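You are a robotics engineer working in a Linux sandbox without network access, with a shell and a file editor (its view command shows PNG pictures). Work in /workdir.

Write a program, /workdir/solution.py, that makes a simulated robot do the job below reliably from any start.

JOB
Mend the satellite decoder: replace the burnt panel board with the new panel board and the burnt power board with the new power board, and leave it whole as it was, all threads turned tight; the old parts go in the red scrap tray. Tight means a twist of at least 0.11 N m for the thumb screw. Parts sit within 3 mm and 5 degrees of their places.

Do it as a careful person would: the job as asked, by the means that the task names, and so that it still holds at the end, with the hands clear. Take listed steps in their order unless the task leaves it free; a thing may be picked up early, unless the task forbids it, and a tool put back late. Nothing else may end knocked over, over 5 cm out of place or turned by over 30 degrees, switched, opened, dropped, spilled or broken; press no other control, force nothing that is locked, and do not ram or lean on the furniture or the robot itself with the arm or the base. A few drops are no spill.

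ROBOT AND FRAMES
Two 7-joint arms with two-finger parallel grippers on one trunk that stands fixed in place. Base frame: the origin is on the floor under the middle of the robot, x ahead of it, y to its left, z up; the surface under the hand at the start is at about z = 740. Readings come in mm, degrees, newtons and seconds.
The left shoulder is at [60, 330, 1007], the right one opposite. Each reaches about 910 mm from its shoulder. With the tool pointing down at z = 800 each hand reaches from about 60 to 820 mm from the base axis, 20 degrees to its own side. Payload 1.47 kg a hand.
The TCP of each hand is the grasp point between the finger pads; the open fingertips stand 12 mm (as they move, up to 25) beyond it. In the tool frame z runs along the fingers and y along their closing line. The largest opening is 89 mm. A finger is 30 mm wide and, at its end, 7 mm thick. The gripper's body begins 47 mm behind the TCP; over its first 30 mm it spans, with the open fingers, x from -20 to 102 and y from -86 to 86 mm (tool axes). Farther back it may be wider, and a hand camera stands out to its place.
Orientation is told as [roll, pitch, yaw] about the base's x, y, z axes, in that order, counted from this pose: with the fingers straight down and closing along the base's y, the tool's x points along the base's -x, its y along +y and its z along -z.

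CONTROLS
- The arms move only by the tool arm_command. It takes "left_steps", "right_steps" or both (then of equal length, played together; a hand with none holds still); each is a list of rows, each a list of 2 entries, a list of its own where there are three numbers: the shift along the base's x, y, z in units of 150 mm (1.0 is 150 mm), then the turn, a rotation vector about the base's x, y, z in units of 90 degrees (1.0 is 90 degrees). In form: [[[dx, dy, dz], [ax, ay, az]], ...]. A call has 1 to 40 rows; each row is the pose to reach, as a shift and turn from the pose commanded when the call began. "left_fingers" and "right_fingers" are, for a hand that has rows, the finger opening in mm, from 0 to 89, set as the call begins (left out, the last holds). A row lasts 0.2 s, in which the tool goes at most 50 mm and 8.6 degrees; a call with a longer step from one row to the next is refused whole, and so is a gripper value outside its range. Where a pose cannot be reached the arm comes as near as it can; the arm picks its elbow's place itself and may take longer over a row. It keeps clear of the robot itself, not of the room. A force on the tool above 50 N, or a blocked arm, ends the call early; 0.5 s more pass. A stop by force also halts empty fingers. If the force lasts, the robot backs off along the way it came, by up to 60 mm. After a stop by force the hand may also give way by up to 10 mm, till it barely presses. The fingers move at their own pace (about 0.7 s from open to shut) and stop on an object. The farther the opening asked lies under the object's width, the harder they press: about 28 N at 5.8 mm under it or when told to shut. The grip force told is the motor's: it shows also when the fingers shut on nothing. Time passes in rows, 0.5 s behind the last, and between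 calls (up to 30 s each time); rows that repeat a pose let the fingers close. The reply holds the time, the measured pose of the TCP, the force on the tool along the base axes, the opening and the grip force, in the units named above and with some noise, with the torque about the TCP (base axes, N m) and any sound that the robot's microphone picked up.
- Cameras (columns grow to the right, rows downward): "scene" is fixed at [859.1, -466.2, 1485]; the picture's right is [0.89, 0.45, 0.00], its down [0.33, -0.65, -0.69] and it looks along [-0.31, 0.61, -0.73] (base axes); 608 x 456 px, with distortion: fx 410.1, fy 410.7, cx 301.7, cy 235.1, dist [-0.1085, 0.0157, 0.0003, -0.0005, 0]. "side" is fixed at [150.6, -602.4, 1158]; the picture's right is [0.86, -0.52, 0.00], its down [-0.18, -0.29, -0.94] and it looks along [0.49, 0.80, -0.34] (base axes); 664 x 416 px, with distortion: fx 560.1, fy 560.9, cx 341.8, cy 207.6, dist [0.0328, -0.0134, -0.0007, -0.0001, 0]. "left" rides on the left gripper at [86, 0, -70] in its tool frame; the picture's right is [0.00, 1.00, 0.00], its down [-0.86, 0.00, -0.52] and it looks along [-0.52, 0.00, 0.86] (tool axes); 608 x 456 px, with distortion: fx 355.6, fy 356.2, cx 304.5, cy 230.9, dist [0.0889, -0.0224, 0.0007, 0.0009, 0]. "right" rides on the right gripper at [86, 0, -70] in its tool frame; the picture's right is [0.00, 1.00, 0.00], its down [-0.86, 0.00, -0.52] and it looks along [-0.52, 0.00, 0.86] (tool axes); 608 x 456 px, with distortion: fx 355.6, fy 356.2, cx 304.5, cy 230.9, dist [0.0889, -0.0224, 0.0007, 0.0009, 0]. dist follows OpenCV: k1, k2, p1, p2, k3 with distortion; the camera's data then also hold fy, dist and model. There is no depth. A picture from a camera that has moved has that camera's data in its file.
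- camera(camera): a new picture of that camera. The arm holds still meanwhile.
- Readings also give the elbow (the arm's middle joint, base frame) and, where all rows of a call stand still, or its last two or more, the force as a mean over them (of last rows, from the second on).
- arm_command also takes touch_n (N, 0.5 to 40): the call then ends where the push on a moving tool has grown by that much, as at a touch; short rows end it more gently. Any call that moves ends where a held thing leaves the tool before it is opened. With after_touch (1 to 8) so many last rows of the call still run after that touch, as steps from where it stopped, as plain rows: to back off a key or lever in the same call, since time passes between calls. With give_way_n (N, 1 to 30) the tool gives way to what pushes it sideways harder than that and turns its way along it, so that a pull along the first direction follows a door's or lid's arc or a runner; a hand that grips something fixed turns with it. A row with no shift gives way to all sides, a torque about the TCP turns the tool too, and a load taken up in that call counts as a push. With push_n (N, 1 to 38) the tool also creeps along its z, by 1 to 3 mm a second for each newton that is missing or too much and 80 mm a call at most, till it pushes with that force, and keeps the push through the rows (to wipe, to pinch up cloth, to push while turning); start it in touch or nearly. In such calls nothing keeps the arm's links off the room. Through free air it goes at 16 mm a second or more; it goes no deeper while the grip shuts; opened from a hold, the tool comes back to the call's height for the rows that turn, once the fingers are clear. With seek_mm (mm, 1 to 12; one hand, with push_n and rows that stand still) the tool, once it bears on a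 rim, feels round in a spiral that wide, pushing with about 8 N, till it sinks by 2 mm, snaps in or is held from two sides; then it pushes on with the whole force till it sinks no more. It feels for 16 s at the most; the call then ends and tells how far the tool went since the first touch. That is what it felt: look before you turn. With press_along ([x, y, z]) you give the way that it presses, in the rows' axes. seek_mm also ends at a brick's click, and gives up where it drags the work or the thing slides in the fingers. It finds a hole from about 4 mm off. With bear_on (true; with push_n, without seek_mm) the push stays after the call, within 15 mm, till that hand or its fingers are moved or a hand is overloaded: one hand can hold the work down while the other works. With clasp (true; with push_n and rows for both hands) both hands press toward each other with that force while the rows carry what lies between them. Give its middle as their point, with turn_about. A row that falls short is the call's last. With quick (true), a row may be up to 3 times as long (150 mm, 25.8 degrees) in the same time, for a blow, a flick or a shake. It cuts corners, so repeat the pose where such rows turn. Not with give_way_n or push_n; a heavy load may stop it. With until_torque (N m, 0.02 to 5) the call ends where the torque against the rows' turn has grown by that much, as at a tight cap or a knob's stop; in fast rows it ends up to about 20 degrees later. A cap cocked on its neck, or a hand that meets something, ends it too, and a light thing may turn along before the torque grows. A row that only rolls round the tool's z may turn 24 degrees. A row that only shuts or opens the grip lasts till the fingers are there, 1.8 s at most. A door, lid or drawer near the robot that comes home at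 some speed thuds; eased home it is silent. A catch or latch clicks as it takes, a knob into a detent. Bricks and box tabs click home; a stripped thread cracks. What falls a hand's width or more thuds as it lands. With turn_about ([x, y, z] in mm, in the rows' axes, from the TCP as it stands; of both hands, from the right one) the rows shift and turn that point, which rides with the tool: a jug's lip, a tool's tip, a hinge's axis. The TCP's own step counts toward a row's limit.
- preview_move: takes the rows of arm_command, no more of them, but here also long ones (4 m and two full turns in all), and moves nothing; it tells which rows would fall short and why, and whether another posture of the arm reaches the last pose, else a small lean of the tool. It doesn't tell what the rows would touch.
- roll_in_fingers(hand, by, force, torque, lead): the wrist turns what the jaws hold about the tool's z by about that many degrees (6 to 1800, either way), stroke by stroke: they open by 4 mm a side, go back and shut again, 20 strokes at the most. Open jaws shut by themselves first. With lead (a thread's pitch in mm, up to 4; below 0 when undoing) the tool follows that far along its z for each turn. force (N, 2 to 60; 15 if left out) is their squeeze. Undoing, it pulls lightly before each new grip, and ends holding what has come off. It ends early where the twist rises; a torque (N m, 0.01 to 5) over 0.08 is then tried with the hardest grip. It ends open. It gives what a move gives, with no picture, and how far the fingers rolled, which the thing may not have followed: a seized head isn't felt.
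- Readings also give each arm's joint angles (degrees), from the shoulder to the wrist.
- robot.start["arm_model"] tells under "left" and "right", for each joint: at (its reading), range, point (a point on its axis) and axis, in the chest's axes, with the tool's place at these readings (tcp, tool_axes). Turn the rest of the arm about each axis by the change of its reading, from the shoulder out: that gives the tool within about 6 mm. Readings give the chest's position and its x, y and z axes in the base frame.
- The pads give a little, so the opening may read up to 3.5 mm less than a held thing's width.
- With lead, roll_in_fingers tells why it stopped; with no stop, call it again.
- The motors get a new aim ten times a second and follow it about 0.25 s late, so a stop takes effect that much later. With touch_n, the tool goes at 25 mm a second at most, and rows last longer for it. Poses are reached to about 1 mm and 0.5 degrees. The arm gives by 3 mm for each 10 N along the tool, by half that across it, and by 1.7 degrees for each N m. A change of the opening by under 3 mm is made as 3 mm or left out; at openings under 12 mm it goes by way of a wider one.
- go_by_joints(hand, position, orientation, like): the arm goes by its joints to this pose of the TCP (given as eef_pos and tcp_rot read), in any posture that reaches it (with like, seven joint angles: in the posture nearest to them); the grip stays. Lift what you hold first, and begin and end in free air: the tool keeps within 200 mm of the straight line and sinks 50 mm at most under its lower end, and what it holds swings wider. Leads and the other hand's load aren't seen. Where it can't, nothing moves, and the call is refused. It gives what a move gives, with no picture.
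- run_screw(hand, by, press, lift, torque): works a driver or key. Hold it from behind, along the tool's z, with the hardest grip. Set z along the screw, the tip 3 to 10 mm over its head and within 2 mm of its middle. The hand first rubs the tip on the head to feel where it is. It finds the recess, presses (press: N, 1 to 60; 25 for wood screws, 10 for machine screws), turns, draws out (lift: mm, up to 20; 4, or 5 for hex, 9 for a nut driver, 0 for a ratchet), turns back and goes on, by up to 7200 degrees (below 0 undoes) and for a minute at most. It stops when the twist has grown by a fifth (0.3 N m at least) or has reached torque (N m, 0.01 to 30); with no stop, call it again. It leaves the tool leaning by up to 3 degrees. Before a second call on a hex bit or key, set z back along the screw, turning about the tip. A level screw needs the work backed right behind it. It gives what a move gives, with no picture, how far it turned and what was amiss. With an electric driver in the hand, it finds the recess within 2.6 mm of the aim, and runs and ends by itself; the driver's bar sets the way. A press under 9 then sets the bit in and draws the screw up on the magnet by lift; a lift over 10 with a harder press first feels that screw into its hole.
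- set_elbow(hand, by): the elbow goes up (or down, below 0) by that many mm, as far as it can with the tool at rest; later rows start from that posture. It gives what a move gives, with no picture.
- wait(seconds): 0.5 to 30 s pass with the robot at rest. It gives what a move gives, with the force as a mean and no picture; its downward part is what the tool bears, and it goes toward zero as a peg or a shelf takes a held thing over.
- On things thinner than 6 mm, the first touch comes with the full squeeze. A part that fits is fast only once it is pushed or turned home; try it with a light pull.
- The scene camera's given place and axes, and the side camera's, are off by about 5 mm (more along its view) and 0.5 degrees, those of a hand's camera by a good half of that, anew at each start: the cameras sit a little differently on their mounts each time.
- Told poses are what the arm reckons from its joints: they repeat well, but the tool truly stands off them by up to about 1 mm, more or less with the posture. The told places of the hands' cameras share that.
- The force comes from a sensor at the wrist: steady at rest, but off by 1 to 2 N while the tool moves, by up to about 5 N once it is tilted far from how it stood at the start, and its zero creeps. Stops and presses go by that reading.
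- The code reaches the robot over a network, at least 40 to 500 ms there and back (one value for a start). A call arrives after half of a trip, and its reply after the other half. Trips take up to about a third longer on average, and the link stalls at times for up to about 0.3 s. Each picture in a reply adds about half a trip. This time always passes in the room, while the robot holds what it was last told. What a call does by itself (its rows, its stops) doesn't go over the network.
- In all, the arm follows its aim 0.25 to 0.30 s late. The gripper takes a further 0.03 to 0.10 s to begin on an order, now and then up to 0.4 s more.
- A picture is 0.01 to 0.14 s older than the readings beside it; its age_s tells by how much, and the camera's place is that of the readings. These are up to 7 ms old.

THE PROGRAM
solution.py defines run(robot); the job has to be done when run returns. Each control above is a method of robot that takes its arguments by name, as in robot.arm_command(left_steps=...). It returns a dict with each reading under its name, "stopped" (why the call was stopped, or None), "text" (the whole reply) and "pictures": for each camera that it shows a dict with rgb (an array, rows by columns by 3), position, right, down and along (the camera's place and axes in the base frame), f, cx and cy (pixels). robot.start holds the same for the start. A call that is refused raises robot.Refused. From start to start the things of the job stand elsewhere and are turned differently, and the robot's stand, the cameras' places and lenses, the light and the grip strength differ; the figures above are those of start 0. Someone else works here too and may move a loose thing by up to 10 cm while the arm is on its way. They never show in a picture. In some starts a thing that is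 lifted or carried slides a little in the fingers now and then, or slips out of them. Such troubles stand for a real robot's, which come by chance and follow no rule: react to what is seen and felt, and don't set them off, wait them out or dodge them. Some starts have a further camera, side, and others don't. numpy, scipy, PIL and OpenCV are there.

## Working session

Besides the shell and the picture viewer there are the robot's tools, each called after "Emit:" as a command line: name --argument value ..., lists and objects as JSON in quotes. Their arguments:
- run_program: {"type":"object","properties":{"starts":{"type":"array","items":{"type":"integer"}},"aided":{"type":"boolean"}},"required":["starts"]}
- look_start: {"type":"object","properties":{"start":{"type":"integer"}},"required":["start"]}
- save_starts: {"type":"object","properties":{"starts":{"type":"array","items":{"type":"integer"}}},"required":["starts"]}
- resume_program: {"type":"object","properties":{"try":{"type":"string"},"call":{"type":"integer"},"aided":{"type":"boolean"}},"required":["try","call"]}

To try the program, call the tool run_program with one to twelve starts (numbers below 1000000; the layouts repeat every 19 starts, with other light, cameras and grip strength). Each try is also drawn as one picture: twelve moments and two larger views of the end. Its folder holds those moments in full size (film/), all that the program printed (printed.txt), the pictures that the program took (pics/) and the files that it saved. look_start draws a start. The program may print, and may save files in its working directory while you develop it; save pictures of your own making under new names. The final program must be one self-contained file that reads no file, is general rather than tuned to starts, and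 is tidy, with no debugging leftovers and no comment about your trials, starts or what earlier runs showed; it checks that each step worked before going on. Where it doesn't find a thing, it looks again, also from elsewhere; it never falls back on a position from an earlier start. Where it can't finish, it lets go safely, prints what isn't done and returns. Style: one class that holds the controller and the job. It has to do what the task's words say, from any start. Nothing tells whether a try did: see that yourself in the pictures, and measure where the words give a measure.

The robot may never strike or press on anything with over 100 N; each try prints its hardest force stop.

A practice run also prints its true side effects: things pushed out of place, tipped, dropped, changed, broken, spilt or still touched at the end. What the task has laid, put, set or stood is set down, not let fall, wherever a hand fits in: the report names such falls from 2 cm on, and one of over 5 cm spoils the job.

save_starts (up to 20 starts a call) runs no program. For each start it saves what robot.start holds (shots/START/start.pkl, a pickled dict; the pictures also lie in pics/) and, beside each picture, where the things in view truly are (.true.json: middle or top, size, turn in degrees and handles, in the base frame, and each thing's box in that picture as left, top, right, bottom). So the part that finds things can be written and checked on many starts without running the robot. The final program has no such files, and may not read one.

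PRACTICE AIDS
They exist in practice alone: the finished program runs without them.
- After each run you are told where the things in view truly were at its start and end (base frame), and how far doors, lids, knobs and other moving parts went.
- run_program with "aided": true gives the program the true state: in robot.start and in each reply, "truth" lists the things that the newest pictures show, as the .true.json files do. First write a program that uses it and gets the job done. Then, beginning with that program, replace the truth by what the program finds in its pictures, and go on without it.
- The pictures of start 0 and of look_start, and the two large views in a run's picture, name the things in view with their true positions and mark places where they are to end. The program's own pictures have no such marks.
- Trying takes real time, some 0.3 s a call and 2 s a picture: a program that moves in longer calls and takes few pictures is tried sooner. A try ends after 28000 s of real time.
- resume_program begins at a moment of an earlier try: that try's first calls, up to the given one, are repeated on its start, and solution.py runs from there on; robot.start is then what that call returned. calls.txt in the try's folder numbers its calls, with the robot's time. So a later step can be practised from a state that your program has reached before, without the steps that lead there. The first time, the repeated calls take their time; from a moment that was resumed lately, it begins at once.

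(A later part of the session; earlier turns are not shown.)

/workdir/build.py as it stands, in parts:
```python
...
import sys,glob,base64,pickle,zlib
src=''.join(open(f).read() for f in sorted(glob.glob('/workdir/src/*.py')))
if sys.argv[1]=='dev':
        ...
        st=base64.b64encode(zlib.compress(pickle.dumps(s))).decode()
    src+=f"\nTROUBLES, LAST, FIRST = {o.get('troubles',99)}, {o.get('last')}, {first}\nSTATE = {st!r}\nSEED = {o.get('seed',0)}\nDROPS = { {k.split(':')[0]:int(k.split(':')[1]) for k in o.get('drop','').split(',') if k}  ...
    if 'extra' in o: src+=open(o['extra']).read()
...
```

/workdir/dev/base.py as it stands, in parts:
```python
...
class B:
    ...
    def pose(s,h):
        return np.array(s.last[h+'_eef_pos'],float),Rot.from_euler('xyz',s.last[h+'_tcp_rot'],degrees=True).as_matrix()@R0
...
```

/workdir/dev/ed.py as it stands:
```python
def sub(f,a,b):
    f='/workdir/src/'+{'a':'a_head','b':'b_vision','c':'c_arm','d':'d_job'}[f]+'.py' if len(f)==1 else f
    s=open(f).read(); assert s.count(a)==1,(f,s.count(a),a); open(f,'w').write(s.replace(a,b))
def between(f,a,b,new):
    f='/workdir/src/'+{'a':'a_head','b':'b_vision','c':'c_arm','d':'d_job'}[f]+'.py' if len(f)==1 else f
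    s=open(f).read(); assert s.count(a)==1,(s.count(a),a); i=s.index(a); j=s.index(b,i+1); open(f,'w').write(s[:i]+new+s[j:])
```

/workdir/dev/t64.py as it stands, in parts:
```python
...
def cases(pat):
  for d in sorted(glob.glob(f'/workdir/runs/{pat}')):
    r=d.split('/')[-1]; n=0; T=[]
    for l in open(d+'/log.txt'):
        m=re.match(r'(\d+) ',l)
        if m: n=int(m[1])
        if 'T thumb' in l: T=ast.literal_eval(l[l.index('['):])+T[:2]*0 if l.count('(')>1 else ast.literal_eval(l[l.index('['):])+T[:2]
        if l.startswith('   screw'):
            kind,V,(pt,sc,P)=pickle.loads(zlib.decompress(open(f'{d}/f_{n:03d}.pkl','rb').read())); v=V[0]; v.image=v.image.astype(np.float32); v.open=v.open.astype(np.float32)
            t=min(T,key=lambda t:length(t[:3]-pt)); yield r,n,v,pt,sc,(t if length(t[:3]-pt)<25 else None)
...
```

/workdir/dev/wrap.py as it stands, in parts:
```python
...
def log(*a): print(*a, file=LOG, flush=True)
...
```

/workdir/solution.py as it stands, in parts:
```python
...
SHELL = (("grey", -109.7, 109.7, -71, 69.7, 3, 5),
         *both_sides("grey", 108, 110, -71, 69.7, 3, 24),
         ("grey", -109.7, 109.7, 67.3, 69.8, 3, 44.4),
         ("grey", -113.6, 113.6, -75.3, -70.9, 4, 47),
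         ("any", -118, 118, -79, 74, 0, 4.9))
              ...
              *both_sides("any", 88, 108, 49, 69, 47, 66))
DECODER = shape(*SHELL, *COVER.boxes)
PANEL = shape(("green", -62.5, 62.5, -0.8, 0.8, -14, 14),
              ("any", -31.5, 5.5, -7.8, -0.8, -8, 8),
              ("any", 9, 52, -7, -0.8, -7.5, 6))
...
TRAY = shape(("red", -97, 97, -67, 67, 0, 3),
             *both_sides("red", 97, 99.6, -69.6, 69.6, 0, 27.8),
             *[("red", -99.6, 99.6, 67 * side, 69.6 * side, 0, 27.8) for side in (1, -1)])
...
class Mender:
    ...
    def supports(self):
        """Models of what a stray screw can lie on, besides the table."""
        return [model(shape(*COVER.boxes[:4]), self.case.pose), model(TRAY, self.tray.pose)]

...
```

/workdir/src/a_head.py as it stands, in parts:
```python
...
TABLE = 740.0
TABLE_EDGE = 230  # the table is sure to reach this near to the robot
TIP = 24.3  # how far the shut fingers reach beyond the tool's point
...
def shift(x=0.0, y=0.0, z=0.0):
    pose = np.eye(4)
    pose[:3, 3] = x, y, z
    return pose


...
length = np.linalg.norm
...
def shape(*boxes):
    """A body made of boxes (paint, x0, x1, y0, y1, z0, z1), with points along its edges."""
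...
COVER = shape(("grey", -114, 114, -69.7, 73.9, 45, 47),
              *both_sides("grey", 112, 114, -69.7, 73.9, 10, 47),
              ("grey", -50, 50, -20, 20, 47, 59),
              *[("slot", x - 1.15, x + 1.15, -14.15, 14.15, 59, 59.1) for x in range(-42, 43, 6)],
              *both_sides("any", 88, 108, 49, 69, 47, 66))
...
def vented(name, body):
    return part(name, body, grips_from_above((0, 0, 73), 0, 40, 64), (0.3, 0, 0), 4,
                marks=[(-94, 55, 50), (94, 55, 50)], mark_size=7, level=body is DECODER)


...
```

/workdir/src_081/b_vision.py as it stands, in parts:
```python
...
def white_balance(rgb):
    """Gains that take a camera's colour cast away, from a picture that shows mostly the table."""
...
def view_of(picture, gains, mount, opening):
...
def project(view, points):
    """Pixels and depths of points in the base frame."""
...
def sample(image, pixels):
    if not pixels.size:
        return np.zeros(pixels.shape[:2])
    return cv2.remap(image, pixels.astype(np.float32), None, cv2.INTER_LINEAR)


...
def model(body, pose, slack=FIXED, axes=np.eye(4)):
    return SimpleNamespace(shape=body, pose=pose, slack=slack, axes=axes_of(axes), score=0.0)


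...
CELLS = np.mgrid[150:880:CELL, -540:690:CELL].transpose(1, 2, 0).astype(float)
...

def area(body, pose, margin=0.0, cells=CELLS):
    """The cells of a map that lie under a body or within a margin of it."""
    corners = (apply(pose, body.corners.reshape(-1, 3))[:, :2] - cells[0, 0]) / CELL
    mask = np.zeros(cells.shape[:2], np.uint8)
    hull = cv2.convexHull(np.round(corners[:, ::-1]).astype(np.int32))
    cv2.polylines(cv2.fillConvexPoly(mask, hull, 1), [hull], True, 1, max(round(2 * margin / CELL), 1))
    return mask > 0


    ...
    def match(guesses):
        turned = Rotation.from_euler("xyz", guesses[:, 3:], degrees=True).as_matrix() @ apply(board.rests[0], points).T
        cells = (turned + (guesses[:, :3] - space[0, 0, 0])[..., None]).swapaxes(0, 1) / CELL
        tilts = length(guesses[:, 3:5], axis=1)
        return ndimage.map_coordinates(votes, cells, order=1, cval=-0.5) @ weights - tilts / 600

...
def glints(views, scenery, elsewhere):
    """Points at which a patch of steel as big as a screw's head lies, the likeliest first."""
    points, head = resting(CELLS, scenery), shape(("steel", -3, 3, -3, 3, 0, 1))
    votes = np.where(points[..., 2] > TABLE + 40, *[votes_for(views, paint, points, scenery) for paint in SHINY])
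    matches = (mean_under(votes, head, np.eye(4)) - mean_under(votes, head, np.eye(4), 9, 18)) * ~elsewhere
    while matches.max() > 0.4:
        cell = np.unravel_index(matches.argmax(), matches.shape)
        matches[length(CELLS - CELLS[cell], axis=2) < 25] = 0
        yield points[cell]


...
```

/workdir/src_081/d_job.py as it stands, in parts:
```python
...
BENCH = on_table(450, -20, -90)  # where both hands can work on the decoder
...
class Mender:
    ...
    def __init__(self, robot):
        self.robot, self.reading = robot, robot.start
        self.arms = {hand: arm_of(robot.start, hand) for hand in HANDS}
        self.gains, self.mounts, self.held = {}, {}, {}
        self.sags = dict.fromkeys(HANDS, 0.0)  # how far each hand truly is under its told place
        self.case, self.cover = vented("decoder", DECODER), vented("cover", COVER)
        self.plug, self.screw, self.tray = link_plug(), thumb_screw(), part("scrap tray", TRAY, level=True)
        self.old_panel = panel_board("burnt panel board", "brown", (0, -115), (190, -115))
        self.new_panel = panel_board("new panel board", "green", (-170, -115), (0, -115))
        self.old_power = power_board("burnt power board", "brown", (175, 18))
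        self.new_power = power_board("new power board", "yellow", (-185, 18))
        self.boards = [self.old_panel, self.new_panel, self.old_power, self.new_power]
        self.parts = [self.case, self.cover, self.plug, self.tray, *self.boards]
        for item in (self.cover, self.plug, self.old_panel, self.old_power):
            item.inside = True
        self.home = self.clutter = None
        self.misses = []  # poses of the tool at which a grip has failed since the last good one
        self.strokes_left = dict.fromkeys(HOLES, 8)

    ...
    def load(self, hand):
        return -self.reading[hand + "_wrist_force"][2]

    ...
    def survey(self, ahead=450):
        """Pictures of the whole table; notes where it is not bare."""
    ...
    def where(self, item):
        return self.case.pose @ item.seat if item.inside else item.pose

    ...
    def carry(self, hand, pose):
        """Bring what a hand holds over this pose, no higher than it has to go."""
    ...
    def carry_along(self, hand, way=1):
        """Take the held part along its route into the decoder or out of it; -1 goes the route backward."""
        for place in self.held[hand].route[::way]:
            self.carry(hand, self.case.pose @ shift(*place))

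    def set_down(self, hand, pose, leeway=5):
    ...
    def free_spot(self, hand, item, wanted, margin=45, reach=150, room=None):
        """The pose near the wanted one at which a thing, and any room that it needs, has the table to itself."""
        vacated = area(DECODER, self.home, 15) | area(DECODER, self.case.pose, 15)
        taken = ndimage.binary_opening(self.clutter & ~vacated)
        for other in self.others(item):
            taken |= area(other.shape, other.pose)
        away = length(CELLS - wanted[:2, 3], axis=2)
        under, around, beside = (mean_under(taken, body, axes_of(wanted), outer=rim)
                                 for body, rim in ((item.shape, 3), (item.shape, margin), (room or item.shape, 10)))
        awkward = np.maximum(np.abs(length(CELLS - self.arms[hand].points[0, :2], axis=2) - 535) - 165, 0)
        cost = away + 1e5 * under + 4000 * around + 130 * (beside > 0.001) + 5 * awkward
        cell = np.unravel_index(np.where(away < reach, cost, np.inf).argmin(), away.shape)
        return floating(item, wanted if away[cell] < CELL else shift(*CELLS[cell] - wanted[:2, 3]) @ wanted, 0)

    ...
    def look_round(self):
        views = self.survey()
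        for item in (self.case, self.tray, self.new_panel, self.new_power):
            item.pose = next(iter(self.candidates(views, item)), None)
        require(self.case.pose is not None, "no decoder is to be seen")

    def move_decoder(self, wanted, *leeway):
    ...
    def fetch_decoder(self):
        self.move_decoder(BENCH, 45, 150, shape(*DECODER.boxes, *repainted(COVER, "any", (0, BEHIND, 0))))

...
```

View /workdir/v/a.png

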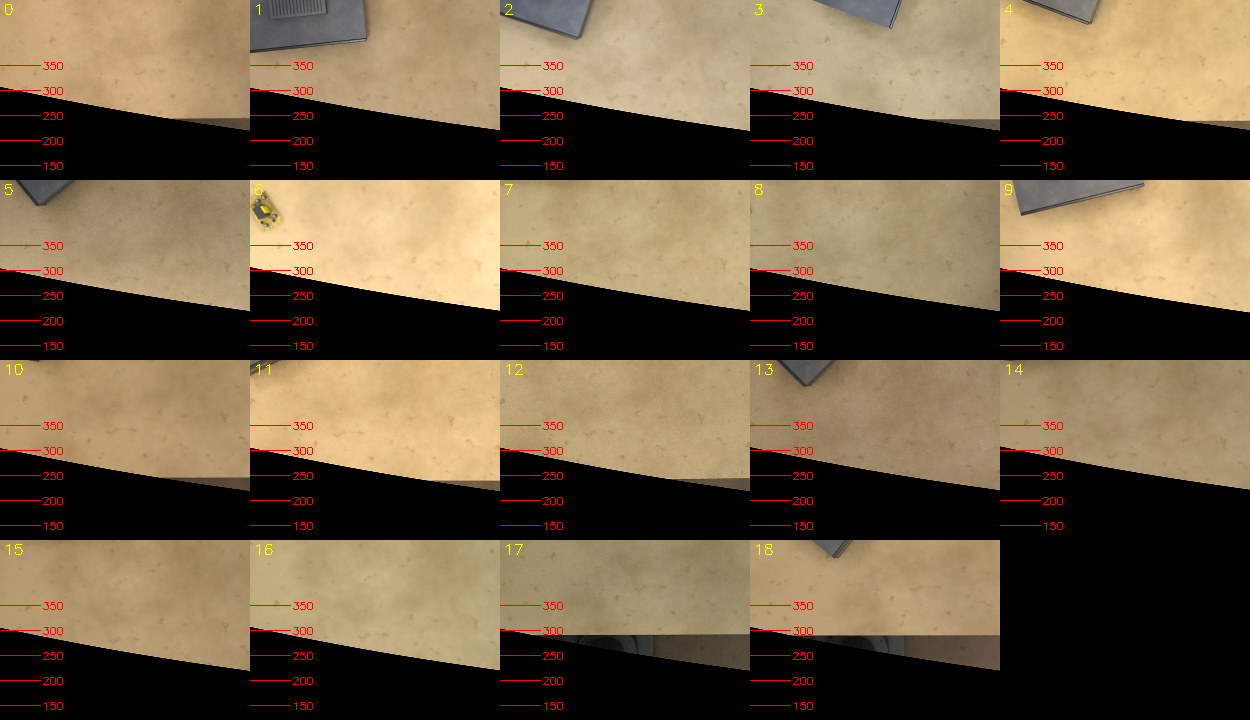

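```bash
cd /workdir; cat > dev/bias2.py <<'E'
import sys,re,glob,numpy as np
np.set_printoptions(precision=2,suppress=True,linewidth=200)
rows=[]
for f in sorted(sum([glob.glob(f'/workdir/runs/{r}_*/log.txt') for r in sys.argv[1:]],[])):
    T={};ph='';S=[];rels=[];tool=None;name=None;fits=[]
    def snap():
        s=sorted(T['thumb screw'],key=lambda s:-s[1])
        return dict(name=name,tool=tool,base=T['decoder base'][0],cover=T['vented cover'][0],s=s,rels=rels[:],fits=fits[:])
    for l in open(f):
        m=re.match(r'\s+T (.*?) (\[.*)',l)
        if m:
            v=eval(m[2])
            if m[1]!='thumb screw' or len(v)==2: T[m[1]]=v
        if l.startswith('====='): ph=l[6:]
        if ph.startswith('put the cover back'):
            if re.match(r'\d+ t\d',l):
                if name: S.append(snap())
                p=l.split(); name=p[2]; tool=np.array(p[4:7]+p[8:11]+p[12:15],float); rels=[]; fits=[]
            if l.strip().startswith('rel'): rels.append([float(x) for x in re.findall(r'-?\d+\.?\d*',l)])
            if l.strip().startswith('fit measure'): fits.append([float(x) for x in re.findall(r'-?\d+\.?\d*',l)])
    k=[i for i,s in enumerate(S) if s['name'].endswith('seat>lower')]
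    if len(k)!=1 or k[0]+2>len(S): continue
    k=k[0]; j=max(i for i in range(k) if S[i]['rels']); a,b,c=S[j],S[k],S[k+1]
    if abs(b['s'][0][0]-b['s'][1][0])>4: print('topple',f,a['s'],a['base'],a['rels'],b['s']); continue
    rows.append([a['rels'][0][1],a['rels'][1][1],a['rels'][1][3],a['rels'][1][4],a['cover'][0]-a['base'][0]-.5,a['s'][0][0]-a['base'][0]-57.5,a['s'][1][0]-a['base'][0]-57.5,b['tool'][0]-a['tool'][0],b['cover'][0]-a['cover'][0],b['base'][0]-a['base'][0],c['cover'][0]-b['cover'][0],c['base'][0]-b['base'][0],b['tool'][6]-a['tool'][6],a['base'][3]+90])
for n,m,s in zip('rel1 rel2 relyaw reltilt truecover leftscrew rightscrew dtool dcover dbase dcover_release dbase_release dFx baseyaw'.split(),np.mean(rows,0),np.std(rows,0)): print(f'{n:15s} {m:6.2f} {s:5.2f}')
print(len(rows))
E
python dev/bias2.py 074 081; python dev/bias2.py 084; sed -n 83,100p src/b_vision.py
```

```text
topple /workdir/runs/074_start165/log.txt [(512.0, 108.0, 800.0, -52.0, 0), (509.0, -87.0, 801.0, -49.0, 0)] (451.0, 12.0, 763.0, -91.0, 0) [[0.1, 1.5, 10.9, -0.1, 0.2, 0.1], [-0.1, 1.2, 10.9, 0.2, 0.2, 0.1]] [(511.0, 108.0, 794.0, -53.0, 0), (506.0, -88.0, 794.0, -49.0, 0)]
topple /workdir/runs/081_start168/log.txt [(513.0, 76.0, 800.0, -55.0, 0), (509.0, -119.0, 801.0, -52.0, 0)] (452.0, -20.0, 763.0, -91.0, 0) [[-0.3, 1.4, 10.7, -0.1, -0.1, 0.3], [-0.4, 1.8, 10.7, -0.1, -0.1, 0.3]] [(512.0, 76.0, 794.0, -56.0, 0), (573.0, -130.0, 748.0, -77.0, 90)]
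topple /workdir/runs/081_start178/log.txt [(512.0, 69.0, 802.0, -54.0, 1), (506.0, -127.0, 801.0, -43.0, 1)] (452.0, -27.0, 763.0, -92.0, 0) [[-0.2, 1.7, 10.9, -0.2, 0.4, -0.1], [-0.7, 1.8, 10.9, 0.1, 0.4, -0.1]] [(513.0, 68.0, 794.0, -54.0, 0), (505.0, -128.0, 794.0, -43.0, 0)]
rel1              0.83  0.48
rel2              1.31  0.42
relyaw            0.03  0.21
reltilt           0.17  0.21
truecover         1.20  0.78
leftscrew         2.00  1.16
rightscrew       -0.30  1.17
dtool            -0.16  0.59
dcover           -0.30  0.78
dbase             0.10  0.44
dcover_release    0.45  0.50
dbase_release     0.00  0.00
dFx              -0.18  0.26
baseyaw          -0.30  0.56
20
topple /workdir/runs/084_start189/log.txt [(512.0, 73.0, 800.0, -52.0, 0), (507.0, -123.0, 801.0, -51.0, 0)] (451.0, -24.0, 763.0, -91.0, 0) [[-0.8, 0.2, 11.0, -0.0, 0.2, -0.0], [-0.7, 1.3, 11.0, -0.1, 0.2, -0.0]] [(511.0, 72.0, 794.0, -53.0, 0), (506.0, -124.0, 794.0, -52.0, 0)]
topple /workdir/runs/084_start193/log.txt [(457.0, 14.0, 800.0, -54.0, 0), (453.0, -182.0, 801.0, -51.0, 0)] (395.0, -83.0, 763.0, -91.0, 0) [[-0.5, 1.5, 10.7, -0.3, 0.2, 0.1], [-1.1, 2.1, 10.7, -0.1, 0.2, 0.1]] [(455.0, 13.0, 794.0, -56.0, 0), (450.0, -183.0, 794.0, -51.0, 0)]
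topple /workdir/runs/084_start195/log.txt [(510.0, 75.0, 800.0, -53.0, 1), (510.0, -121.0, 802.0, -49.0, 1)] (451.0, -22.0, 763.0, -90.0, 0) [[0.6, 0.5, 10.8, 0.0, 0.4, -0.4], [1.0, 1.1, 10.8, 0.1, 0.4, -0.4]] [(509.0, 75.0, 794.0, -53.0, 0), (496.0, -117.0, 794.0, -126.0, 91)]
rel1              0.50  0.31
rel2              0.66  0.43
relyaw            0.13  0.17
reltilt           0.23  0.22
truecover         0.88  0.70
leftscrew         1.50  1.41
rightscrew        0.00  1.00
dtool            -0.03  0.60
dcover           -0.12  0.33
dbase             0.00  0.50
dcover_release    0.25  0.43
dbase_release     0.00  0.00
dFx              -0.11  0.19
baseyaw          -0.38  0.48
8
def cast(origin, targets, things):
    """The paint that each ray meets first, and where (1 is at its target)."""
    ahead, _, up = (targets - origin).T
    on_the_table = origin[..., 0] + ahead * (origin[..., 2] - TABLE) / np.maximum(-up, 1e-6) > TABLE_EDGE
    nearest, paint = np.full(len(targets), np.inf), np.where(on_the_table, PAINT["table"], PAINT["any"])
    for thing in things:
        back = inverse(thing.pose)
        start = apply(back, origin)[..., None, :]
        way = apply(back, targets)[:, None] - start + 1e-9
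        a, b = (thing.shape.low - start) / way, (thing.shape.high - start) / way
        enter, leave = np.minimum(a, b).max(2), np.maximum(a, b).min(2)
        enter[(enter > leave) | (enter < 0)] = np.inf
        closer = enter.min(1) < nearest
        nearest[closer] = enter.min(1)[closer]
        paint[closer] = thing.shape.paint[enter.argmin(1)][closer]
    return paint, nearest
```

```bash
cd /workdir && sed -n 50,82p src/b_vision.py; cat > /tmp/e.py <<'E'
from ed import *
sub('a','(0.3, 0, 0), 4,','(0.2, -0.4, 0), 4,')
sub('a','TABLE_EDGE = 230  # the table is sure to reach this near to the robot','TABLE_EDGE = 230  # about this near to the robot the table ends')
sub('b','def area(body, pose','''def near_edge(views):
    """How near to the robot the table reaches: to where the views show the darker floor beyond it."""
    steps, seen = 0, 20
    for view in views:
        pixels = project(view, np.insert(CELLS[:75], 2, TABLE, 2))[0]
        light, shown = sample(view.image, pixels)[..., 1], sample(view.open, pixels) > 0.99
        steps += (shown[6:] & shown[:-6] & (light[6:] > 1.2 * light[:-6])).sum(1)
        seen += (shown[6:] & shown[:-6]).sum(1)
    shares = ndimage.uniform_filter1d(steps / seen, 5)
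    return CELLS[shares.argmax() + 3, 0, 0] if shares.max() > 0.3 else TABLE_EDGE


def area(body, pose''')
E
PYTHONPATH=$PYTHONPATH:/workdir/dev python /tmp/e.py; cat > /tmp/s.py <<'E'
import sys,glob,pickle,zlib,json; sys.path.insert(0,'/workdir/dev')
import os; os.chdir('/tmp')
exec(''.join(open(f).read() for f in sorted(glob.glob('/workdir/src/*.py'))).replace('if shares.max() > 0.3 else TABLE_EDGE',', shares.max(), np.where(abs(np.arange(len(shares))-shares.argmax())>8,shares,0).max()'))
R={}
for d in sorted(sum([glob.glob(f'/workdir/runs/{r}_*') for r in '050 051 060 064 073 074 081 083 084'.split()],[])):
    s=int(d.split('start')[1]); F=[f for f in sorted(glob.glob(d+'/pics/0[01]?_*.png')) if '/000_' not in f][:4]; V=[];g={}
    for f in F:
        p=json.load(open(f[:-3]+'json')); p['rgb']=cv2.imread(f)[...,::-1].copy(); h=f.split('_')[-1]
        g.setdefault(h,white_balance(p['rgb'])); V.append(view_of(p,g[h],np.eye(4),89))
    R.setdefault(s%19,[]).append(near_edge(V))
for k in sorted(R): a=np.array(R[k]); print(k,a[:,0],a[:,1].min().round(2),a[:,2].max().round(2))
E
python /tmp/s.py
```

```text
def view_of(picture, gains, mount, opening):
    eye = shift(*picture["position"])
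    eye[:3, :3] = Rotation.from_matrix(np.c_[picture["right"], picture["down"], picture["along"]]).as_matrix()
    view = SimpleNamespace(image=(picture["rgb"] * gains).astype(np.float32), eye=eye @ mount, slack=FIXED,
                           focal=np.array([picture["f"], picture.get("fy", picture["f"])]),
                           centre=np.array([picture["cx"], picture["cy"]]), dist=picture.get("dist", np.zeros(5)))
    clear = np.ones(view.image.shape[:2], np.uint8)
    for corners in gripper(opening).corners[1:]:
        pixels = project(view, apply(eye @ inverse(CAMERA), corners))[0]
        cv2.fillConvexPoly(clear, cv2.convexHull(pixels.astype(np.int32)), 0)
    view.open = cv2.erode(clear, np.ones((9, 9))).astype(np.float32)
    return view


def project(view, points):
    """Pixels and depths of points in the base frame."""
    local = apply(inverse(view.eye), points)
    depth = np.maximum(local[..., 2], 1.0)
    x, y = local[..., 0] / depth, local[..., 1] / depth
    k1, k2, p1, p2, k3 = view.dist
    r = np.minimum(x * x + y * y, 1.5)
    gain = 1 + r * (k1 + r * (k2 + r * k3))
    bent = np.stack([x * gain + 2 * p1 * x * y + p2 * (r + 2 * x * x),
                     y * gain + p1 * (r + 2 * y * y) + 2 * p2 * x * y], -1)
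    return np.clip(bent * view.focal + view.centre, -9999, 9999), depth


def sample(image, pixels):
    if not pixels.size:
        return np.zeros(pixels.shape[:2])
    return cv2.remap(image, pixels.astype(np.float32), None, cv2.INTER_LINEAR)


0 [240. 240. 237. 237. 243. 243.] 0.74 0.35
1 [192. 195. 183. 192. 192. 195.] 0.66 0.02
2 [189. 189. 192. 195. 192. 189.] 0.64 0.03
3 [243. 243. 243. 237. 243. 243. 243.] 0.62 0.37
4 [243. 240. 234. 240. 237. 240.] 0.68 0.35
5 [192. 195. 186. 192. 195. 186.] 0.62 0.03
6 [195. 192. 192. 195. 186. 189.] 0.64 0.02
7 [192. 195. 189. 192. 192. 192.] 0.59 0.03
8 [186. 192. 189. 189. 192. 192.] 0.53 0.03
9 [189. 195. 195. 192. 186. 195.] 0.63 0.03
10 [240. 240. 243. 240. 240.] 0.74 0.34
11 [240. 243. 237. 240. 243.] 0.73 0.33
12 [243. 240. 243. 240.] 0.69 0.35
13 [192. 189. 186. 189.] 0.5 0.03
14 [192. 192. 195. 189.] 0.66 0.03
15 [189. 192. 192. 198.] 0.6 0.02
16 [192. 189. 192. 192.] 0.66 0.02
17 [294. 291. 291. 288. 291. 288.] 0.84 0.36
18 [288. 288. 285. 288. 288. 291. 291.] 0.76 0.33
```

```bash
cd /workdir && cat > /tmp/e.py <<'E'
from ed import *
sub('d','self.home = self.clutter = None','self.home = self.clutter = self.edge = None')
sub('d','''        views = self.survey()
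        for item in (self.case''','''        views = self.survey()
        self.edge = near_edge(views)
        for item in (self.case''')
sub('d','''        self.move_decoder(BENCH, 45,''','''        bench = shift(max(self.edge + 195 - BENCH[0, 3], 0)) @ BENCH
        self.move_decoder(bench, 45,''')
sub('d','''            self.carry(hand, self.case.pose @ shift(*place))
''','''            pose = self.case.pose @ shift(*place)
            if pose[0, 3] > self.edge + 65:  # any nearer to the table's edge, a part that slips may fall to the floor
                self.carry(hand, pose)
''')
sub('d','taken = ndimage.binary_opening(self.clutter & ~vacated)','taken = ndimage.binary_opening(self.clutter & ~vacated) | (CELLS[..., 0] < self.edge)')
E
PYTHONPATH=$PYTHONPATH:/workdir/dev python /tmp/e.py; cat > /tmp/s.py <<'E'
import sys,glob,pickle,zlib,json,re; sys.path.insert(0,'/workdir/dev')
import os; os.chdir('/tmp')
exec(''.join(open(f).read() for f in sorted(glob.glob('/workdir/src/*.py'))).replace('matches[length(CELLS - CELLS[cell], axis=2) < 25] = 0\n        yield points[cell]','m=matches.max(); matches[length(CELLS - CELLS[cell], axis=2) < 25] = 0\n        yield points[cell],m').replace('while matches.max() > 0.4:','while matches.max() > 0.2:'))
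from multiprocessing import Pool
C=[]
for f in sorted(glob.glob('/workdir/runs/*/log.txt')):
    n=None;T=None
    for l in open(f):
        if re.match(r'\d+ ',l): n=int(l.split()[0])
        m=re.match(r'\s+T thumb screw (\[.*)',l)
        if m and len(eval(m[1]))==2: T=eval(m[1])
        if l.strip().startswith('glints') and os.path.exists(f.replace('log.txt',f'f_{n:03d}.pkl')) and T: C.append((f.replace('log.txt',f'f_{n:03d}.pkl'),T))
def one(c):
    f,T=c; kind,views,(sc,el)=pickle.loads(zlib.decompress(open(f,'rb').read())); out=[]
    for v in views: v.image=v.image.astype(np.float32); v.open=v.open.astype(np.float32)
    for mg in (0,4,7):
        s=[model(shape(*COVER.boxes[:4],("grey",-114-mg,114+mg,-75-mg,74+mg,45,47)),sc[0].pose),sc[1]] if mg else sc
        G=list(islice(glints(views,s,el),14))
        out.append([next(((i,round(float(m),2)) for i,(p,m) in enumerate(G) if length(p[:2]-t[:2])<15),None) for t in T])
    return f[14:],[t[:3] for t in T],out
for r in Pool(4).map(one,C): print(*r)
E
time python /tmp/s.py
```

```text
067_start124/f_090.pkl [(582.0, 22.0, 748.0), (508.0, -119.0, 789.0)] [[(1, 1.34), (0, 1.41)], [(1, 1.34), (0, 1.41)], [(1, 1.34), (0, 1.43)]]
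067_start126/f_090.pkl [(574.0, 187.0, 748.0), (510.0, -78.0, 789.0)] [[(0, 1.36), (1, 1.27)], [(0, 1.36), (1, 1.3)], [(0, 1.36), (1, 1.29)]]
067_start126/f_109.pkl [(574.0, 187.0, 748.0), (510.0, -78.0, 789.0)] [[(0, 1.4), (1, 1.27)], [(0, 1.4), (1, 1.29)], [(0, 1.4), (1, 1.27)]]
067_start126/f_128.pkl [(574.0, 187.0, 748.0), (510.0, -78.0, 789.0)] [[(0, 1.32), (1, 1.28)], [(0, 1.32), (1, 1.3)], [(0, 1.32), (1, 1.28)]]
067_start126/f_147.pkl [(574.0, 187.0, 748.0), (510.0, -78.0, 789.0)] [[(0, 1.3), (1, 1.28)], [(1, 1.3), (0, 1.31)], [(0, 1.3), (1, 1.28)]]
067_start127/f_092.pkl [(644.0, 71.0, 747.0), (510.0, -81.0, 789.0)] [[(1, 1.2), (0, 1.39)], [(1, 1.2), (0, 1.42)], [(1, 1.2), (0, 1.43)]]
067_start127/f_114.pkl [(644.0, 71.0, 747.0), (510.0, -81.0, 789.0)] [[(1, 1.21), (0, 1.4)], [(1, 1.21), (0, 1.44)], [(1, 1.21), (0, 1.43)]]
067_start127/f_136.pkl [(644.0, 71.0, 747.0), (510.0, -81.0, 789.0)] [[(1, 1.15), (0, 1.38)], [(1, 1.15), (0, 1.41)], [(1, 1.15), (0, 1.42)]]
067_start127/f_158.pkl [(644.0, 71.0, 747.0), (510.0, -81.0, 789.0)] [[(1, 1.14), (0, 1.39)], [(1, 1.14), (0, 1.42)], [(1, 1.14), (0, 1.42)]]
067_start131/f_090.pkl [(509.0, 76.0, 789.0), (513.0, -219.0, 751.0)] [[(1, 1.29), (0, 1.5)], [(1, 1.29), (0, 1.5)], [(1, 1.31), (0, 1.5)]]
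067_start131/f_115.pkl [(509.0, 76.0, 789.0), (501.0, -265.0, 751.0)] [[(1, 1.3), (0, 1.34)], [(1, 1.29), (0, 1.34)], [(1, 1.31), (0, 1.34)]]
067_start131/f_134.pkl [(509.0, 76.0, 789.0), (405.0, -287.0, 751.0)] [[(1, 1.29), (0, 1.33)], [(1, 1.28), (0, 1.33)], [(1, 1.31), (0, 1.33)]]
067_start131/f_159.pkl [(509.0, 76.0, 789.0), (500.0, -243.0, 751.0)] [[(1, 1.29), (0, 1.48)], [(1, 1.29), (0, 1.48)], [(1, 1.31), (0, 1.48)]]
068_start124/f_094.pkl [(510.0, 78.0, 789.0), (513.0, -183.0, 751.0)] [[(1, 1.32), (0, 1.5)], [(1, 1.33), (0, 1.5)], [(1, 1.34), (0, 1.5)]]
068_start124/f_121.pkl [(510.0, 78.0, 789.0), (434.0, -258.0, 748.0)] [[(0, 1.34), (1, 1.31)], [(0, 1.34), (1, 1.31)], [(0, 1.35), (1, 1.31)]]
068_start124/f_154.pkl [(510.0, 78.0, 789.0), (519.0, -242.0, 748.0)] [[(1, 1.34), (0, 1.37)], [(1, 1.34), (0, 1.37)], [(1, 1.35), (0, 1.37)]]
068_start124/f_247.pkl [(510.0, 76.0, 789.0), (589.0, -116.0, 748.0)] [[(1, 1.34), (0, 1.5)], [(1, 1.32), (0, 1.5)], [(1, 1.32), (0, 1.5)]]
068_start124/f_340.pkl [(510.0, 75.0, 789.0), (484.0, -216.0, 748.0)] [[(1, 1.33), (0, 1.49)], [(1, 1.35), (0, 1.49)], [(1, 1.36), (0, 1.49)]]
068_start125/f_094.pkl [(510.0, 113.0, 789.0), (536.0, -121.0, 751.0)] [[(1, 1.44), (0, 1.49)], [(1, 1.43), (0, 1.46)], [(0, 1.43), (1, 1.4)]]
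068_start125/f_121.pkl [(510.0, 113.0, 789.0), (438.0, -257.0, 748.0)] [[(0, 1.44), (1, 1.32)], [(0, 1.43), (1, 1.32)], [(0, 1.43), (1, 1.32)]]
068_start125/f_217.pkl [(511.0, 113.0, 789.0), (510.0, -61.0, 794.0)] [[(0, 1.42), (1, 1.22)], [(0, 1.4), (1, 1.25)], [(0, 1.41), (1, 1.28)]]
068_start125/f_244.pkl [(511.0, 113.0, 789.0), (513.0, -51.0, 794.0)] [[(0, 1.39), (1, 1.24)], [(0, 1.37), (1, 1.2)], [(0, 1.39), (1, 1.22)]]
068_start125/f_276.pkl [(511.0, 113.0, 789.0), (513.0, -51.0, 794.0)] [[(0, 1.43), (1, 1.17)], [(0, 1.41), (1, 1.14)], [(0, 1.41), (1, 1.18)]]
068_start125/f_308.pkl [(511.0, 113.0, 789.0), (513.0, -51.0, 794.0)] [[(0, 1.42), (1, 1.2)], [(0, 1.4), (1, 1.19)], [(0, 1.41), (1, 1.23)]]
068_start125/f_340.pkl [(511.0, 113.0, 789.0), (513.0, -51.0, 794.0)] [[(0, 1.42), (1, 1.23)], [(0, 1.4), (1, 1.19)], [(0, 1.42), (1, 1.22)]]
068_start125/f_372.pkl [(511.0, 113.0, 789.0), (513.0, -51.0, 794.0)] [[(0, 1.41), (1, 1.21)], [(0, 1.39), (1, 1.17)], [(0, 1.41), (1, 1.19)]]
068_start125/f_404.pkl [(511.0, 113.0, 789.0), (513.0, -51.0, 794.0)] [[(0, 1.42), (1, 1.22)], [(0, 1.4), (1, 1.18)], [(0, 1.41), (1, 1.2)]]
068_start126/f_094.pkl [(508.0, 118.0, 789.0), (466.0, -67.0, 794.0)] [[(0, 1.38), (4, 0.98)], [(0, 1.38), (4, 0.98)], [(0, 1.41), (4, 0.98)]]
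068_start126/f_120.pkl [(508.0, 118.0, 789.0), (466.0, -67.0, 794.0)] [[(0, 1.37), (4, 0.96)], [(0, 1.36), (4, 0.96)], [(0, 1.39), (4, 0.96)]]
068_start126/f_146.pkl [(508.0, 118.0, 789.0), (466.0, -67.0, 794.0)] [[(0, 1.38), (4, 1.02)], [(0, 1.38), (4, 1.02)], [(0, 1.4), (4, 1.02)]]
068_start126/f_172.pkl [(508.0, 118.0, 789.0), (466.0, -67.0, 794.0)] [[(0, 1.38), (4, 0.94)], [(0, 1.37), (4, 0.94)], [(0, 1.4), (4, 0.94)]]
068_start126/f_198.pkl [(508.0, 118.0, 789.0), (466.0, -67.0, 794.0)] [[(0, 1.37), (4, 0.94)], [(0, 1.37), (4, 0.94)], [(0, 1.39), (4, 0.94)]]
068_start126/f_224.pkl [(508.0, 118.0, 789.0), (466.0, -67.0, 794.0)] [[(0, 1.41), (4, 0.97)], [(0, 1.41), (4, 0.97)], [(0, 1.43), (4, 0.97)]]
068_start126/f_250.pkl [(508.0, 118.0, 789.0), (466.0, -67.0, 794.0)] [[(0, 1.38), (4, 1.01)], [(0, 1.38), (4, 1.01)], [(0, 1.41), (4, 1.01)]]
068_start126/f_276.pkl [(508.0, 118.0, 789.0), (466.0, -67.0, 794.0)] [[(0, 1.39), (4, 0.94)], [(0, 1.38), (4, 0.94)], [(0, 1.41), (4, 0.94)]]
068_start127/f_095.pkl [(510.0, 115.0, 789.0), (519.0, -219.0, 751.0)] [[(1, 1.41), (0, 1.5)], [(1, 1.44), (0, 1.5)], [(1, 1.43), (0, 1.5)]]
068_start127/f_122.pkl [(510.0, 115.0, 789.0), (442.0, -252.0, 748.0)] [[(0, 1.39), (1, 1.32)], [(0, 1.41), (1, 1.32)], [(0, 1.4), (1, 1.32)]]
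068_start127/f_155.pkl [(510.0, 115.0, 789.0), (504.0, -288.0, 748.0)] [[(0, 1.4), (1, 1.32)], [(0, 1.4), (1, 1.32)], [(0, 1.42), (1, 1.32)]]
068_start127/f_251.pkl [(510.0, 114.0, 789.0), (525.0, -126.0, 748.0)] [[(1, 1.41), (0, 1.46)], [(0, 1.45), (1, 1.38)], [(0, 1.45), (1, 1.34)]]
068_start127/f_350.pkl [(612.0, 93.0, 748.0), (507.0, -83.0, 789.0)] [[(0, 1.49), (1, 1.44)], [(0, 1.49), (1, 1.43)], [(0, 1.49), (1, 1.43)]]
068_start128/f_094.pkl [(508.0, 78.0, 789.0), (477.0, -105.0, 794.0)] [[(0, 1.34), (1, 1.29)], [(0, 1.35), (1, 1.29)], [(0, 1.35), (1, 1.29)]]
068_start128/f_121.pkl [(508.0, 78.0, 789.0), (476.0, -103.0, 794.0)] [[(1, 1.37), (0, 1.43)], [(1, 1.37), (0, 1.43)], [(1, 1.38), (0, 1.43)]]
068_start128/f_151.pkl [(508.0, 78.0, 789.0), (499.0, -250.0, 748.0)] [[(1, 1.33), (0, 1.4)], [(1, 1.33), (0, 1.4)], [(1, 1.34), (0, 1.4)]]
068_start128/f_249.pkl [(706.0, 0.0, 748.0), (511.0, -118.0, 789.0)] [[(1, 1.23), (0, 1.43)], [(1, 1.23), (0, 1.43)], [(1, 1.23), (0, 1.42)]]
068_start128/f_276.pkl [(705.0, 1.0, 748.0), (511.0, -118.0, 789.0)] [[(1, 1.25), (0, 1.43)], [(1, 1.25), (0, 1.43)], [(1, 1.25), (0, 1.41)]]
068_start128/f_303.pkl [(705.0, 1.0, 748.0), (511.0, -118.0, 789.0)] [[(1, 1.27), (0, 1.43)], [(1, 1.27), (0, 1.42)], [(1, 1.27), (0, 1.41)]]
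068_start128/f_330.pkl [(705.0, 1.0, 748.0), (511.0, -118.0, 789.0)] [[(1, 1.27), (0, 1.41)], [(1, 1.27), (0, 1.4)], [(1, 1.27), (0, 1.4)]]
068_start128/f_360.pkl [(432.0, 222.0, 748.0), (511.0, -118.0, 789.0)] [[(0, 1.49), (1, 1.4)], [(0, 1.49), (1, 1.41)], [(0, 1.49), (1, 1.39)]]
068_start128/f_455.pkl [(509.0, 78.0, 789.0), (477.0, -102.0, 794.0)] [[(0, 1.33), (1, 1.31)], [(0, 1.36), (1, 1.31)], [(0, 1.35), (1, 1.31)]]
068_start128/f_482.pkl [(509.0, 78.0, 789.0), (472.0, -101.0, 794.0)] [[(0, 1.35), (1, 1.33)], [(0, 1.38), (1, 1.33)], [(0, 1.37), (1, 1.33)]]
068_start129/f_094.pkl [(498.0, 158.0, 748.0), (510.0, -118.0, 789.0)] [[(0, 1.47), (1, 1.4)], [(0, 1.47), (1, 1.4)], [(0, 1.47), (1, 1.41)]]
068_start129/f_191.pkl [(510.0, 79.0, 789.0), (478.0, -92.0, 794.0)] [[(0, 1.3), (1, 1.16)], [(0, 1.33), (1, 1.16)], [(0, 1.34), (1, 1.16)]]
068_start129/f_221.pkl [(510.0, 79.0, 789.0), (478.0, -92.0, 794.0)] [[(0, 1.34), (1, 1.14)], [(0, 1.34), (1, 1.14)], [(0, 1.34), (1, 1.14)]]
068_start129/f_251.pkl [(510.0, 79.0, 789.0), (478.0, -92.0, 794.0)] [[(0, 1.36), (1, 1.13)], [(0, 1.36), (1, 1.13)], [(0, 1.37), (1, 1.13)]]
068_start129/f_281.pkl [(510.0, 79.0, 789.0), (478.0, -92.0, 794.0)] [[(0, 1.28), (1, 1.16)], [(0, 1.28), (1, 1.16)], [(0, 1.28), (1, 1.16)]]
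068_start129/f_311.pkl [(510.0, 79.0, 789.0), (478.0, -92.0, 794.0)] [[(0, 1.32), (1, 1.1)], [(0, 1.31), (1, 1.1)], [(0, 1.32), (1, 1.1)]]
068_start129/f_341.pkl [(510.0, 79.0, 789.0), (478.0, -92.0, 794.0)] [[(0, 1.3), (1, 1.17)], [(0, 1.29), (1, 1.17)], [(0, 1.29), (1, 1.17)]]
068_start129/f_371.pkl [(510.0, 79.0, 789.0), (478.0, -92.0, 794.0)] [[(0, 1.32), (1, 1.03)], [(0, 1.32), (1, 1.03)], [(0, 1.31), (1, 1.03)]]
068_start129/f_401.pkl [(510.0, 79.0, 789.0), (478.0, -92.0, 794.0)] [[(0, 1.25), (1, 1.08)], [(0, 1.27), (1, 1.08)], [(0, 1.27), (1, 1.08)]]
068_start130/f_094.pkl [(546.0, 75.0, 748.0), (510.0, -117.0, 789.0)] [[(0, 1.38), (1, 1.36)], [(0, 1.43), (1, 1.35)], [(1, 1.31), (0, 1.35)]]
068_start130/f_118.pkl [(561.0, 143.0, 748.0), (510.0, -117.0, 789.0)] [[(0, 1.38), (1, 1.34)], [(0, 1.38), (1, 1.37)], [(0, 1.38), (1, 1.38)]]
068_start130/f_215.pkl [(482.0, 63.0, 794.0), (511.0, -117.0, 789.0)] [[(1, 1.16), (0, 1.37)], [(1, 1.16), (0, 1.34)], [(1, 1.16), (0, 1.36)]]
068_start130/f_244.pkl [(482.0, 63.0, 794.0), (511.0, -117.0, 789.0)] [[(1, 1.2), (0, 1.35)], [(1, 1.2), (0, 1.35)], [(1, 1.2), (0, 1.36)]]
068_start130/f_273.pkl [(482.0, 63.0, 794.0), (511.0, -117.0, 789.0)] [[(1, 1.17), (0, 1.37)], [(1, 1.17), (0, 1.35)], [(1, 1.17), (0, 1.37)]]
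068_start130/f_302.pkl [(482.0, 63.0, 794.0), (511.0, -117.0, 789.0)] [[(1, 1.17), (0, 1.38)], [(1, 1.17), (0, 1.35)], [(1, 1.17), (0, 1.37)]]
068_start130/f_331.pkl [(482.0, 63.0, 794.0), (511.0, -117.0, 789.0)] [[(1, 1.14), (0, 1.36)], [(1, 1.14), (0, 1.33)], [(1, 1.14), (0, 1.35)]]
068_start130/f_358.pkl [(486.0, 62.0, 794.0), (511.0, -117.0, 789.0)] [[(1, 1.22), (0, 1.35)], [(1, 1.22), (0, 1.33)], [(1, 1.22), (0, 1.35)]]
068_start130/f_387.pkl [(486.0, 62.0, 794.0), (511.0, -117.0, 789.0)] [[(1, 1.19), (0, 1.37)], [(1, 1.19), (0, 1.34)], [(1, 1.19), (0, 1.35)]]
068_start133/f_094.pkl [(486.0, 75.0, 789.0), (460.0, -104.0, 794.0)] [[(0, 1.3), (1, 1.26)], [(0, 1.33), (1, 1.26)], [(0, 1.33), (1, 1.26)]]
068_start133/f_124.pkl [(486.0, 75.0, 789.0), (460.0, -104.0, 794.0)] [[(0, 1.29), (1, 1.2)], [(0, 1.32), (1, 1.2)], [(0, 1.33), (1, 1.2)]]
068_start133/f_154.pkl [(486.0, 75.0, 789.0), (460.0, -104.0, 794.0)] [[(0, 1.28), (1, 1.18)], [(0, 1.32), (1, 1.18)], [(0, 1.33), (1, 1.18)]]
068_start133/f_186.pkl [(486.0, 75.0, 789.0), (460.0, -104.0, 794.0)] [[(0, 1.29), (1, 1.21)], [(0, 1.32), (1, 1.21)], [(0, 1.33), (1, 1.21)]]
068_start133/f_216.pkl [(486.0, 75.0, 789.0), (460.0, -104.0, 794.0)] [[(0, 1.3), (2, 1.12)], [(0, 1.33), (2, 1.12)], [(0, 1.33), (2, 1.12)]]
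068_start133/f_248.pkl [(486.0, 75.0, 789.0), (460.0, -104.0, 794.0)] [[(0, 1.29), (1, 1.17)], [(0, 1.32), (1, 1.17)], [(0, 1.33), (1, 1.17)]]
068_start133/f_278.pkl [(486.0, 75.0, 789.0), (460.0, -104.0, 794.0)] [[(0, 1.28), (1, 1.18)], [(0, 1.33), (1, 1.18)], [(0, 1.33), (1, 1.18)]]
068_start133/f_308.pkl [(486.0, 75.0, 789.0), (460.0, -104.0, 794.0)] [[(0, 1.28), (1, 1.18)], [(0, 1.31), (1, 1.18)], [(0, 1.33), (1, 1.18)]]
069_start133/f_332.pkl [(588.0, 87.0, 751.0), (661.0, -105.0, 752.0)] [[(0, 1.48), (1, 1.31)], [(0, 1.48), (1, 1.31)], [(0, 1.48), (1, 1.31)]]
069_start133/f_359.pkl [(437.0, 256.0, 748.0), (661.0, -105.0, 752.0)] [[(0, 1.32), (1, 1.31)], [(0, 1.32), (1, 1.31)], [(0, 1.32), (1, 1.31)]]
069_start133/f_423.pkl [(486.0, 77.0, 789.0), (661.0, -105.0, 752.0)] [[(1, 1.28), (0, 1.31)], [(0, 1.33), (1, 1.31)], [(0, 1.33), (1, 1.31)]]
070_start136/f_316.pkl [(418.0, -26.0, 793.0), (566.0, -183.0, 748.0)] [[(1, 1.28), (0, 1.5)], [(1, 1.28), (0, 1.5)], [(1, 1.28), (0, 1.5)]]
070_start136/f_375.pkl [(418.0, -24.0, 794.0), (452.0, 18.0, 789.0)] [[(0, 1.32), (1, 1.28)], [(0, 1.32), (1, 1.31)], [(1, 1.32), (0, 1.32)]]
070_start136/f_402.pkl [(439.0, -268.0, 748.0), (452.0, 18.0, 789.0)] [[(0, 1.33), (1, 1.29)], [(0, 1.33), (1, 1.31)], [(0, 1.33), (1, 1.32)]]
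070_start136/f_426.pkl [(481.0, -230.0, 748.0), (452.0, 18.0, 789.0)] [[(0, 1.48), (1, 1.28)], [(0, 1.48), (1, 1.31)], [(0, 1.48), (1, 1.32)]]
070_start136/f_462.pkl [(500.0, -319.0, 748.0), (452.0, 18.0, 789.0)] [[(0, 1.32), (1, 1.29)], [(0, 1.32), (1, 1.32)], [(1, 1.32), (0, 1.32)]]
071_start103/f_336.pkl [(508.0, 79.0, 789.0), (488.0, -245.0, 747.0)] [[(1, 1.29), (0, 1.42)], [(1, 1.31), (0, 1.42)], [(1, 1.31), (0, 1.42)]]
072_start118/f_296.pkl [(501.0, 119.0, 794.0), (509.0, -81.0, 794.0)] [[(0, 1.37), (2, 1.01)], [(0, 1.34), (2, 1.04)], [(0, 1.35), (2, 1.03)]]
081_start168/f_342.pkl [(511.0, 77.0, 789.0), (573.0, -130.0, 748.0)] [[(1, 1.29), (0, 1.45)], [(1, 1.31), (0, 1.45)], [(1, 1.3), (0, 1.45)]]
081_start175/f_406.pkl [(510.0, 118.0, 789.0), (387.0, -40.0, 794.0)] [[(0, 1.35), (1, 1.12)], [(0, 1.35), (1, 1.13)], [(0, 1.38), (1, 1.16)]]
084_start195/f_345.pkl [(508.0, 75.0, 789.0), (481.0, -138.0, 794.0)] [[(0, 1.3), None], [(0, 1.31), (1, 1.25)], [(0, 1.3), (1, 1.25)]]
084_start195/f_382.pkl [(508.0, 75.0, 789.0), (481.0, -138.0, 794.0)] [[(0, 1.3), None], [(0, 1.3), (1, 1.22)], [(0, 1.3), (1, 1.22)]]
084_start195/f_419.pkl [(508.0, 75.0, 789.0), (481.0, -138.0, 794.0)] [[(0, 1.3), (2, 1.01)], [(0, 1.3), (1, 1.23)], [(0, 1.29), (1, 1.23)]]
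084_start195/f_451.pkl [(508.0, 75.0, 789.0), (446.0, -249.0, 748.0)] [[(1, 1.29), (0, 1.31)], [(0, 1.31), (1, 1.31)], [(1, 1.3), (0, 1.31)]]
real	6m0.883s
user	11m19.370s
sys	0m28.335s
```

```bash
cd /workdir && cat > /tmp/e.py <<'E'
from ed import *
sub('a','DECODER = shape(*SHELL, *COVER.boxes)\n','DECODER = shape(*SHELL, *COVER.boxes)\nROOF = shape(("grey", -118, 118, -79, 78, 45, 47), *COVER.boxes[1:4])  # as far as a stray screw can overhang the cover\n')
sub('d','[model(shape(*COVER.boxes[:4]), self.case.pose), model(TRAY','[model(ROOF, self.case.pose), model(TRAY')
E
PYTHONPATH=$PYTHONPATH:/workdir/dev python /tmp/e.py; python build.py final; awk 'length>120' solution.py; diff solution.py src_081/solution_083.txt; python build.py dev troubles=12
```

```text
14c14
< TABLE_EDGE = 230  # about this near to the robot the table ends
---
> TABLE_EDGE = 230  # the table is sure to reach this near to the robot
155d154
< ROOF = shape(("grey", -118, 118, -79, 78, 45, 47), *COVER.boxes[1:4])  # as far as a stray screw can overhang the cover
238c237
<     return part(name, body, grips_from_above((0, 0, 73), 0, 40, 64), (0.2, -0.4, 0), 4,
---
>     return part(name, body, grips_from_above((0, 0, 73), 0, 40, 64), (0.3, 0.6, 0), 4,
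554,565d552
< def near_edge(views):
<     """How near to the robot the table reaches: to where the views show the darker floor beyond it."""
<     steps, seen = 0, 20
<     for view in views:
<         pixels = project(view, np.insert(CELLS[:75], 2, TABLE, 2))[0]
<         light, shown = sample(view.image, pixels)[..., 1], sample(view.open, pixels) > 0.99
<         steps += (shown[6:] & shown[:-6] & (light[6:] > 1.2 * light[:-6])).sum(1)
<         seen += (shown[6:] & shown[:-6]).sum(1)
<     shares = ndimage.uniform_filter1d(steps / seen, 5)
<     return CELLS[shares.argmax() + 3, 0, 0] if shares.max() > 0.3 else TABLE_EDGE
< 
< 
889c876
<         self.home = self.clutter = self.edge = None
---
>         self.home = self.clutter = None
1299,1301c1286
<             pose = self.case.pose @ shift(*place)
<             if pose[0, 3] > self.edge + 65:  # any nearer to the table's edge, a part that slips may fall to the floor
<                 self.carry(hand, pose)
---
>             self.carry(hand, self.case.pose @ shift(*place))
1336c1321
<         taken = ndimage.binary_opening(self.clutter & ~vacated) | (CELLS[..., 0] < self.edge)
---
>         taken = ndimage.binary_opening(self.clutter & ~vacated)
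1478c1463
<         return [model(ROOF, self.case.pose), model(TRAY, self.tray.pose)]
---
>         return [model(shape(*COVER.boxes[:4]), self.case.pose), model(TRAY, self.tray.pose)]
1554d1538
<         self.edge = near_edge(views)
1573,1574c1557
<         bench = shift(max(self.edge + 195 - BENCH[0, 3], 0)) @ BENCH
<         self.move_decoder(bench, 45, 150, shape(*DECODER.boxes, *repainted(COVER, "any", (0, BEHIND, 0))))
---
>         self.move_decoder(BENCH, 45, 150, shape(*DECODER.boxes, *repainted(COVER, "any", (0, BEHIND, 0))))
```

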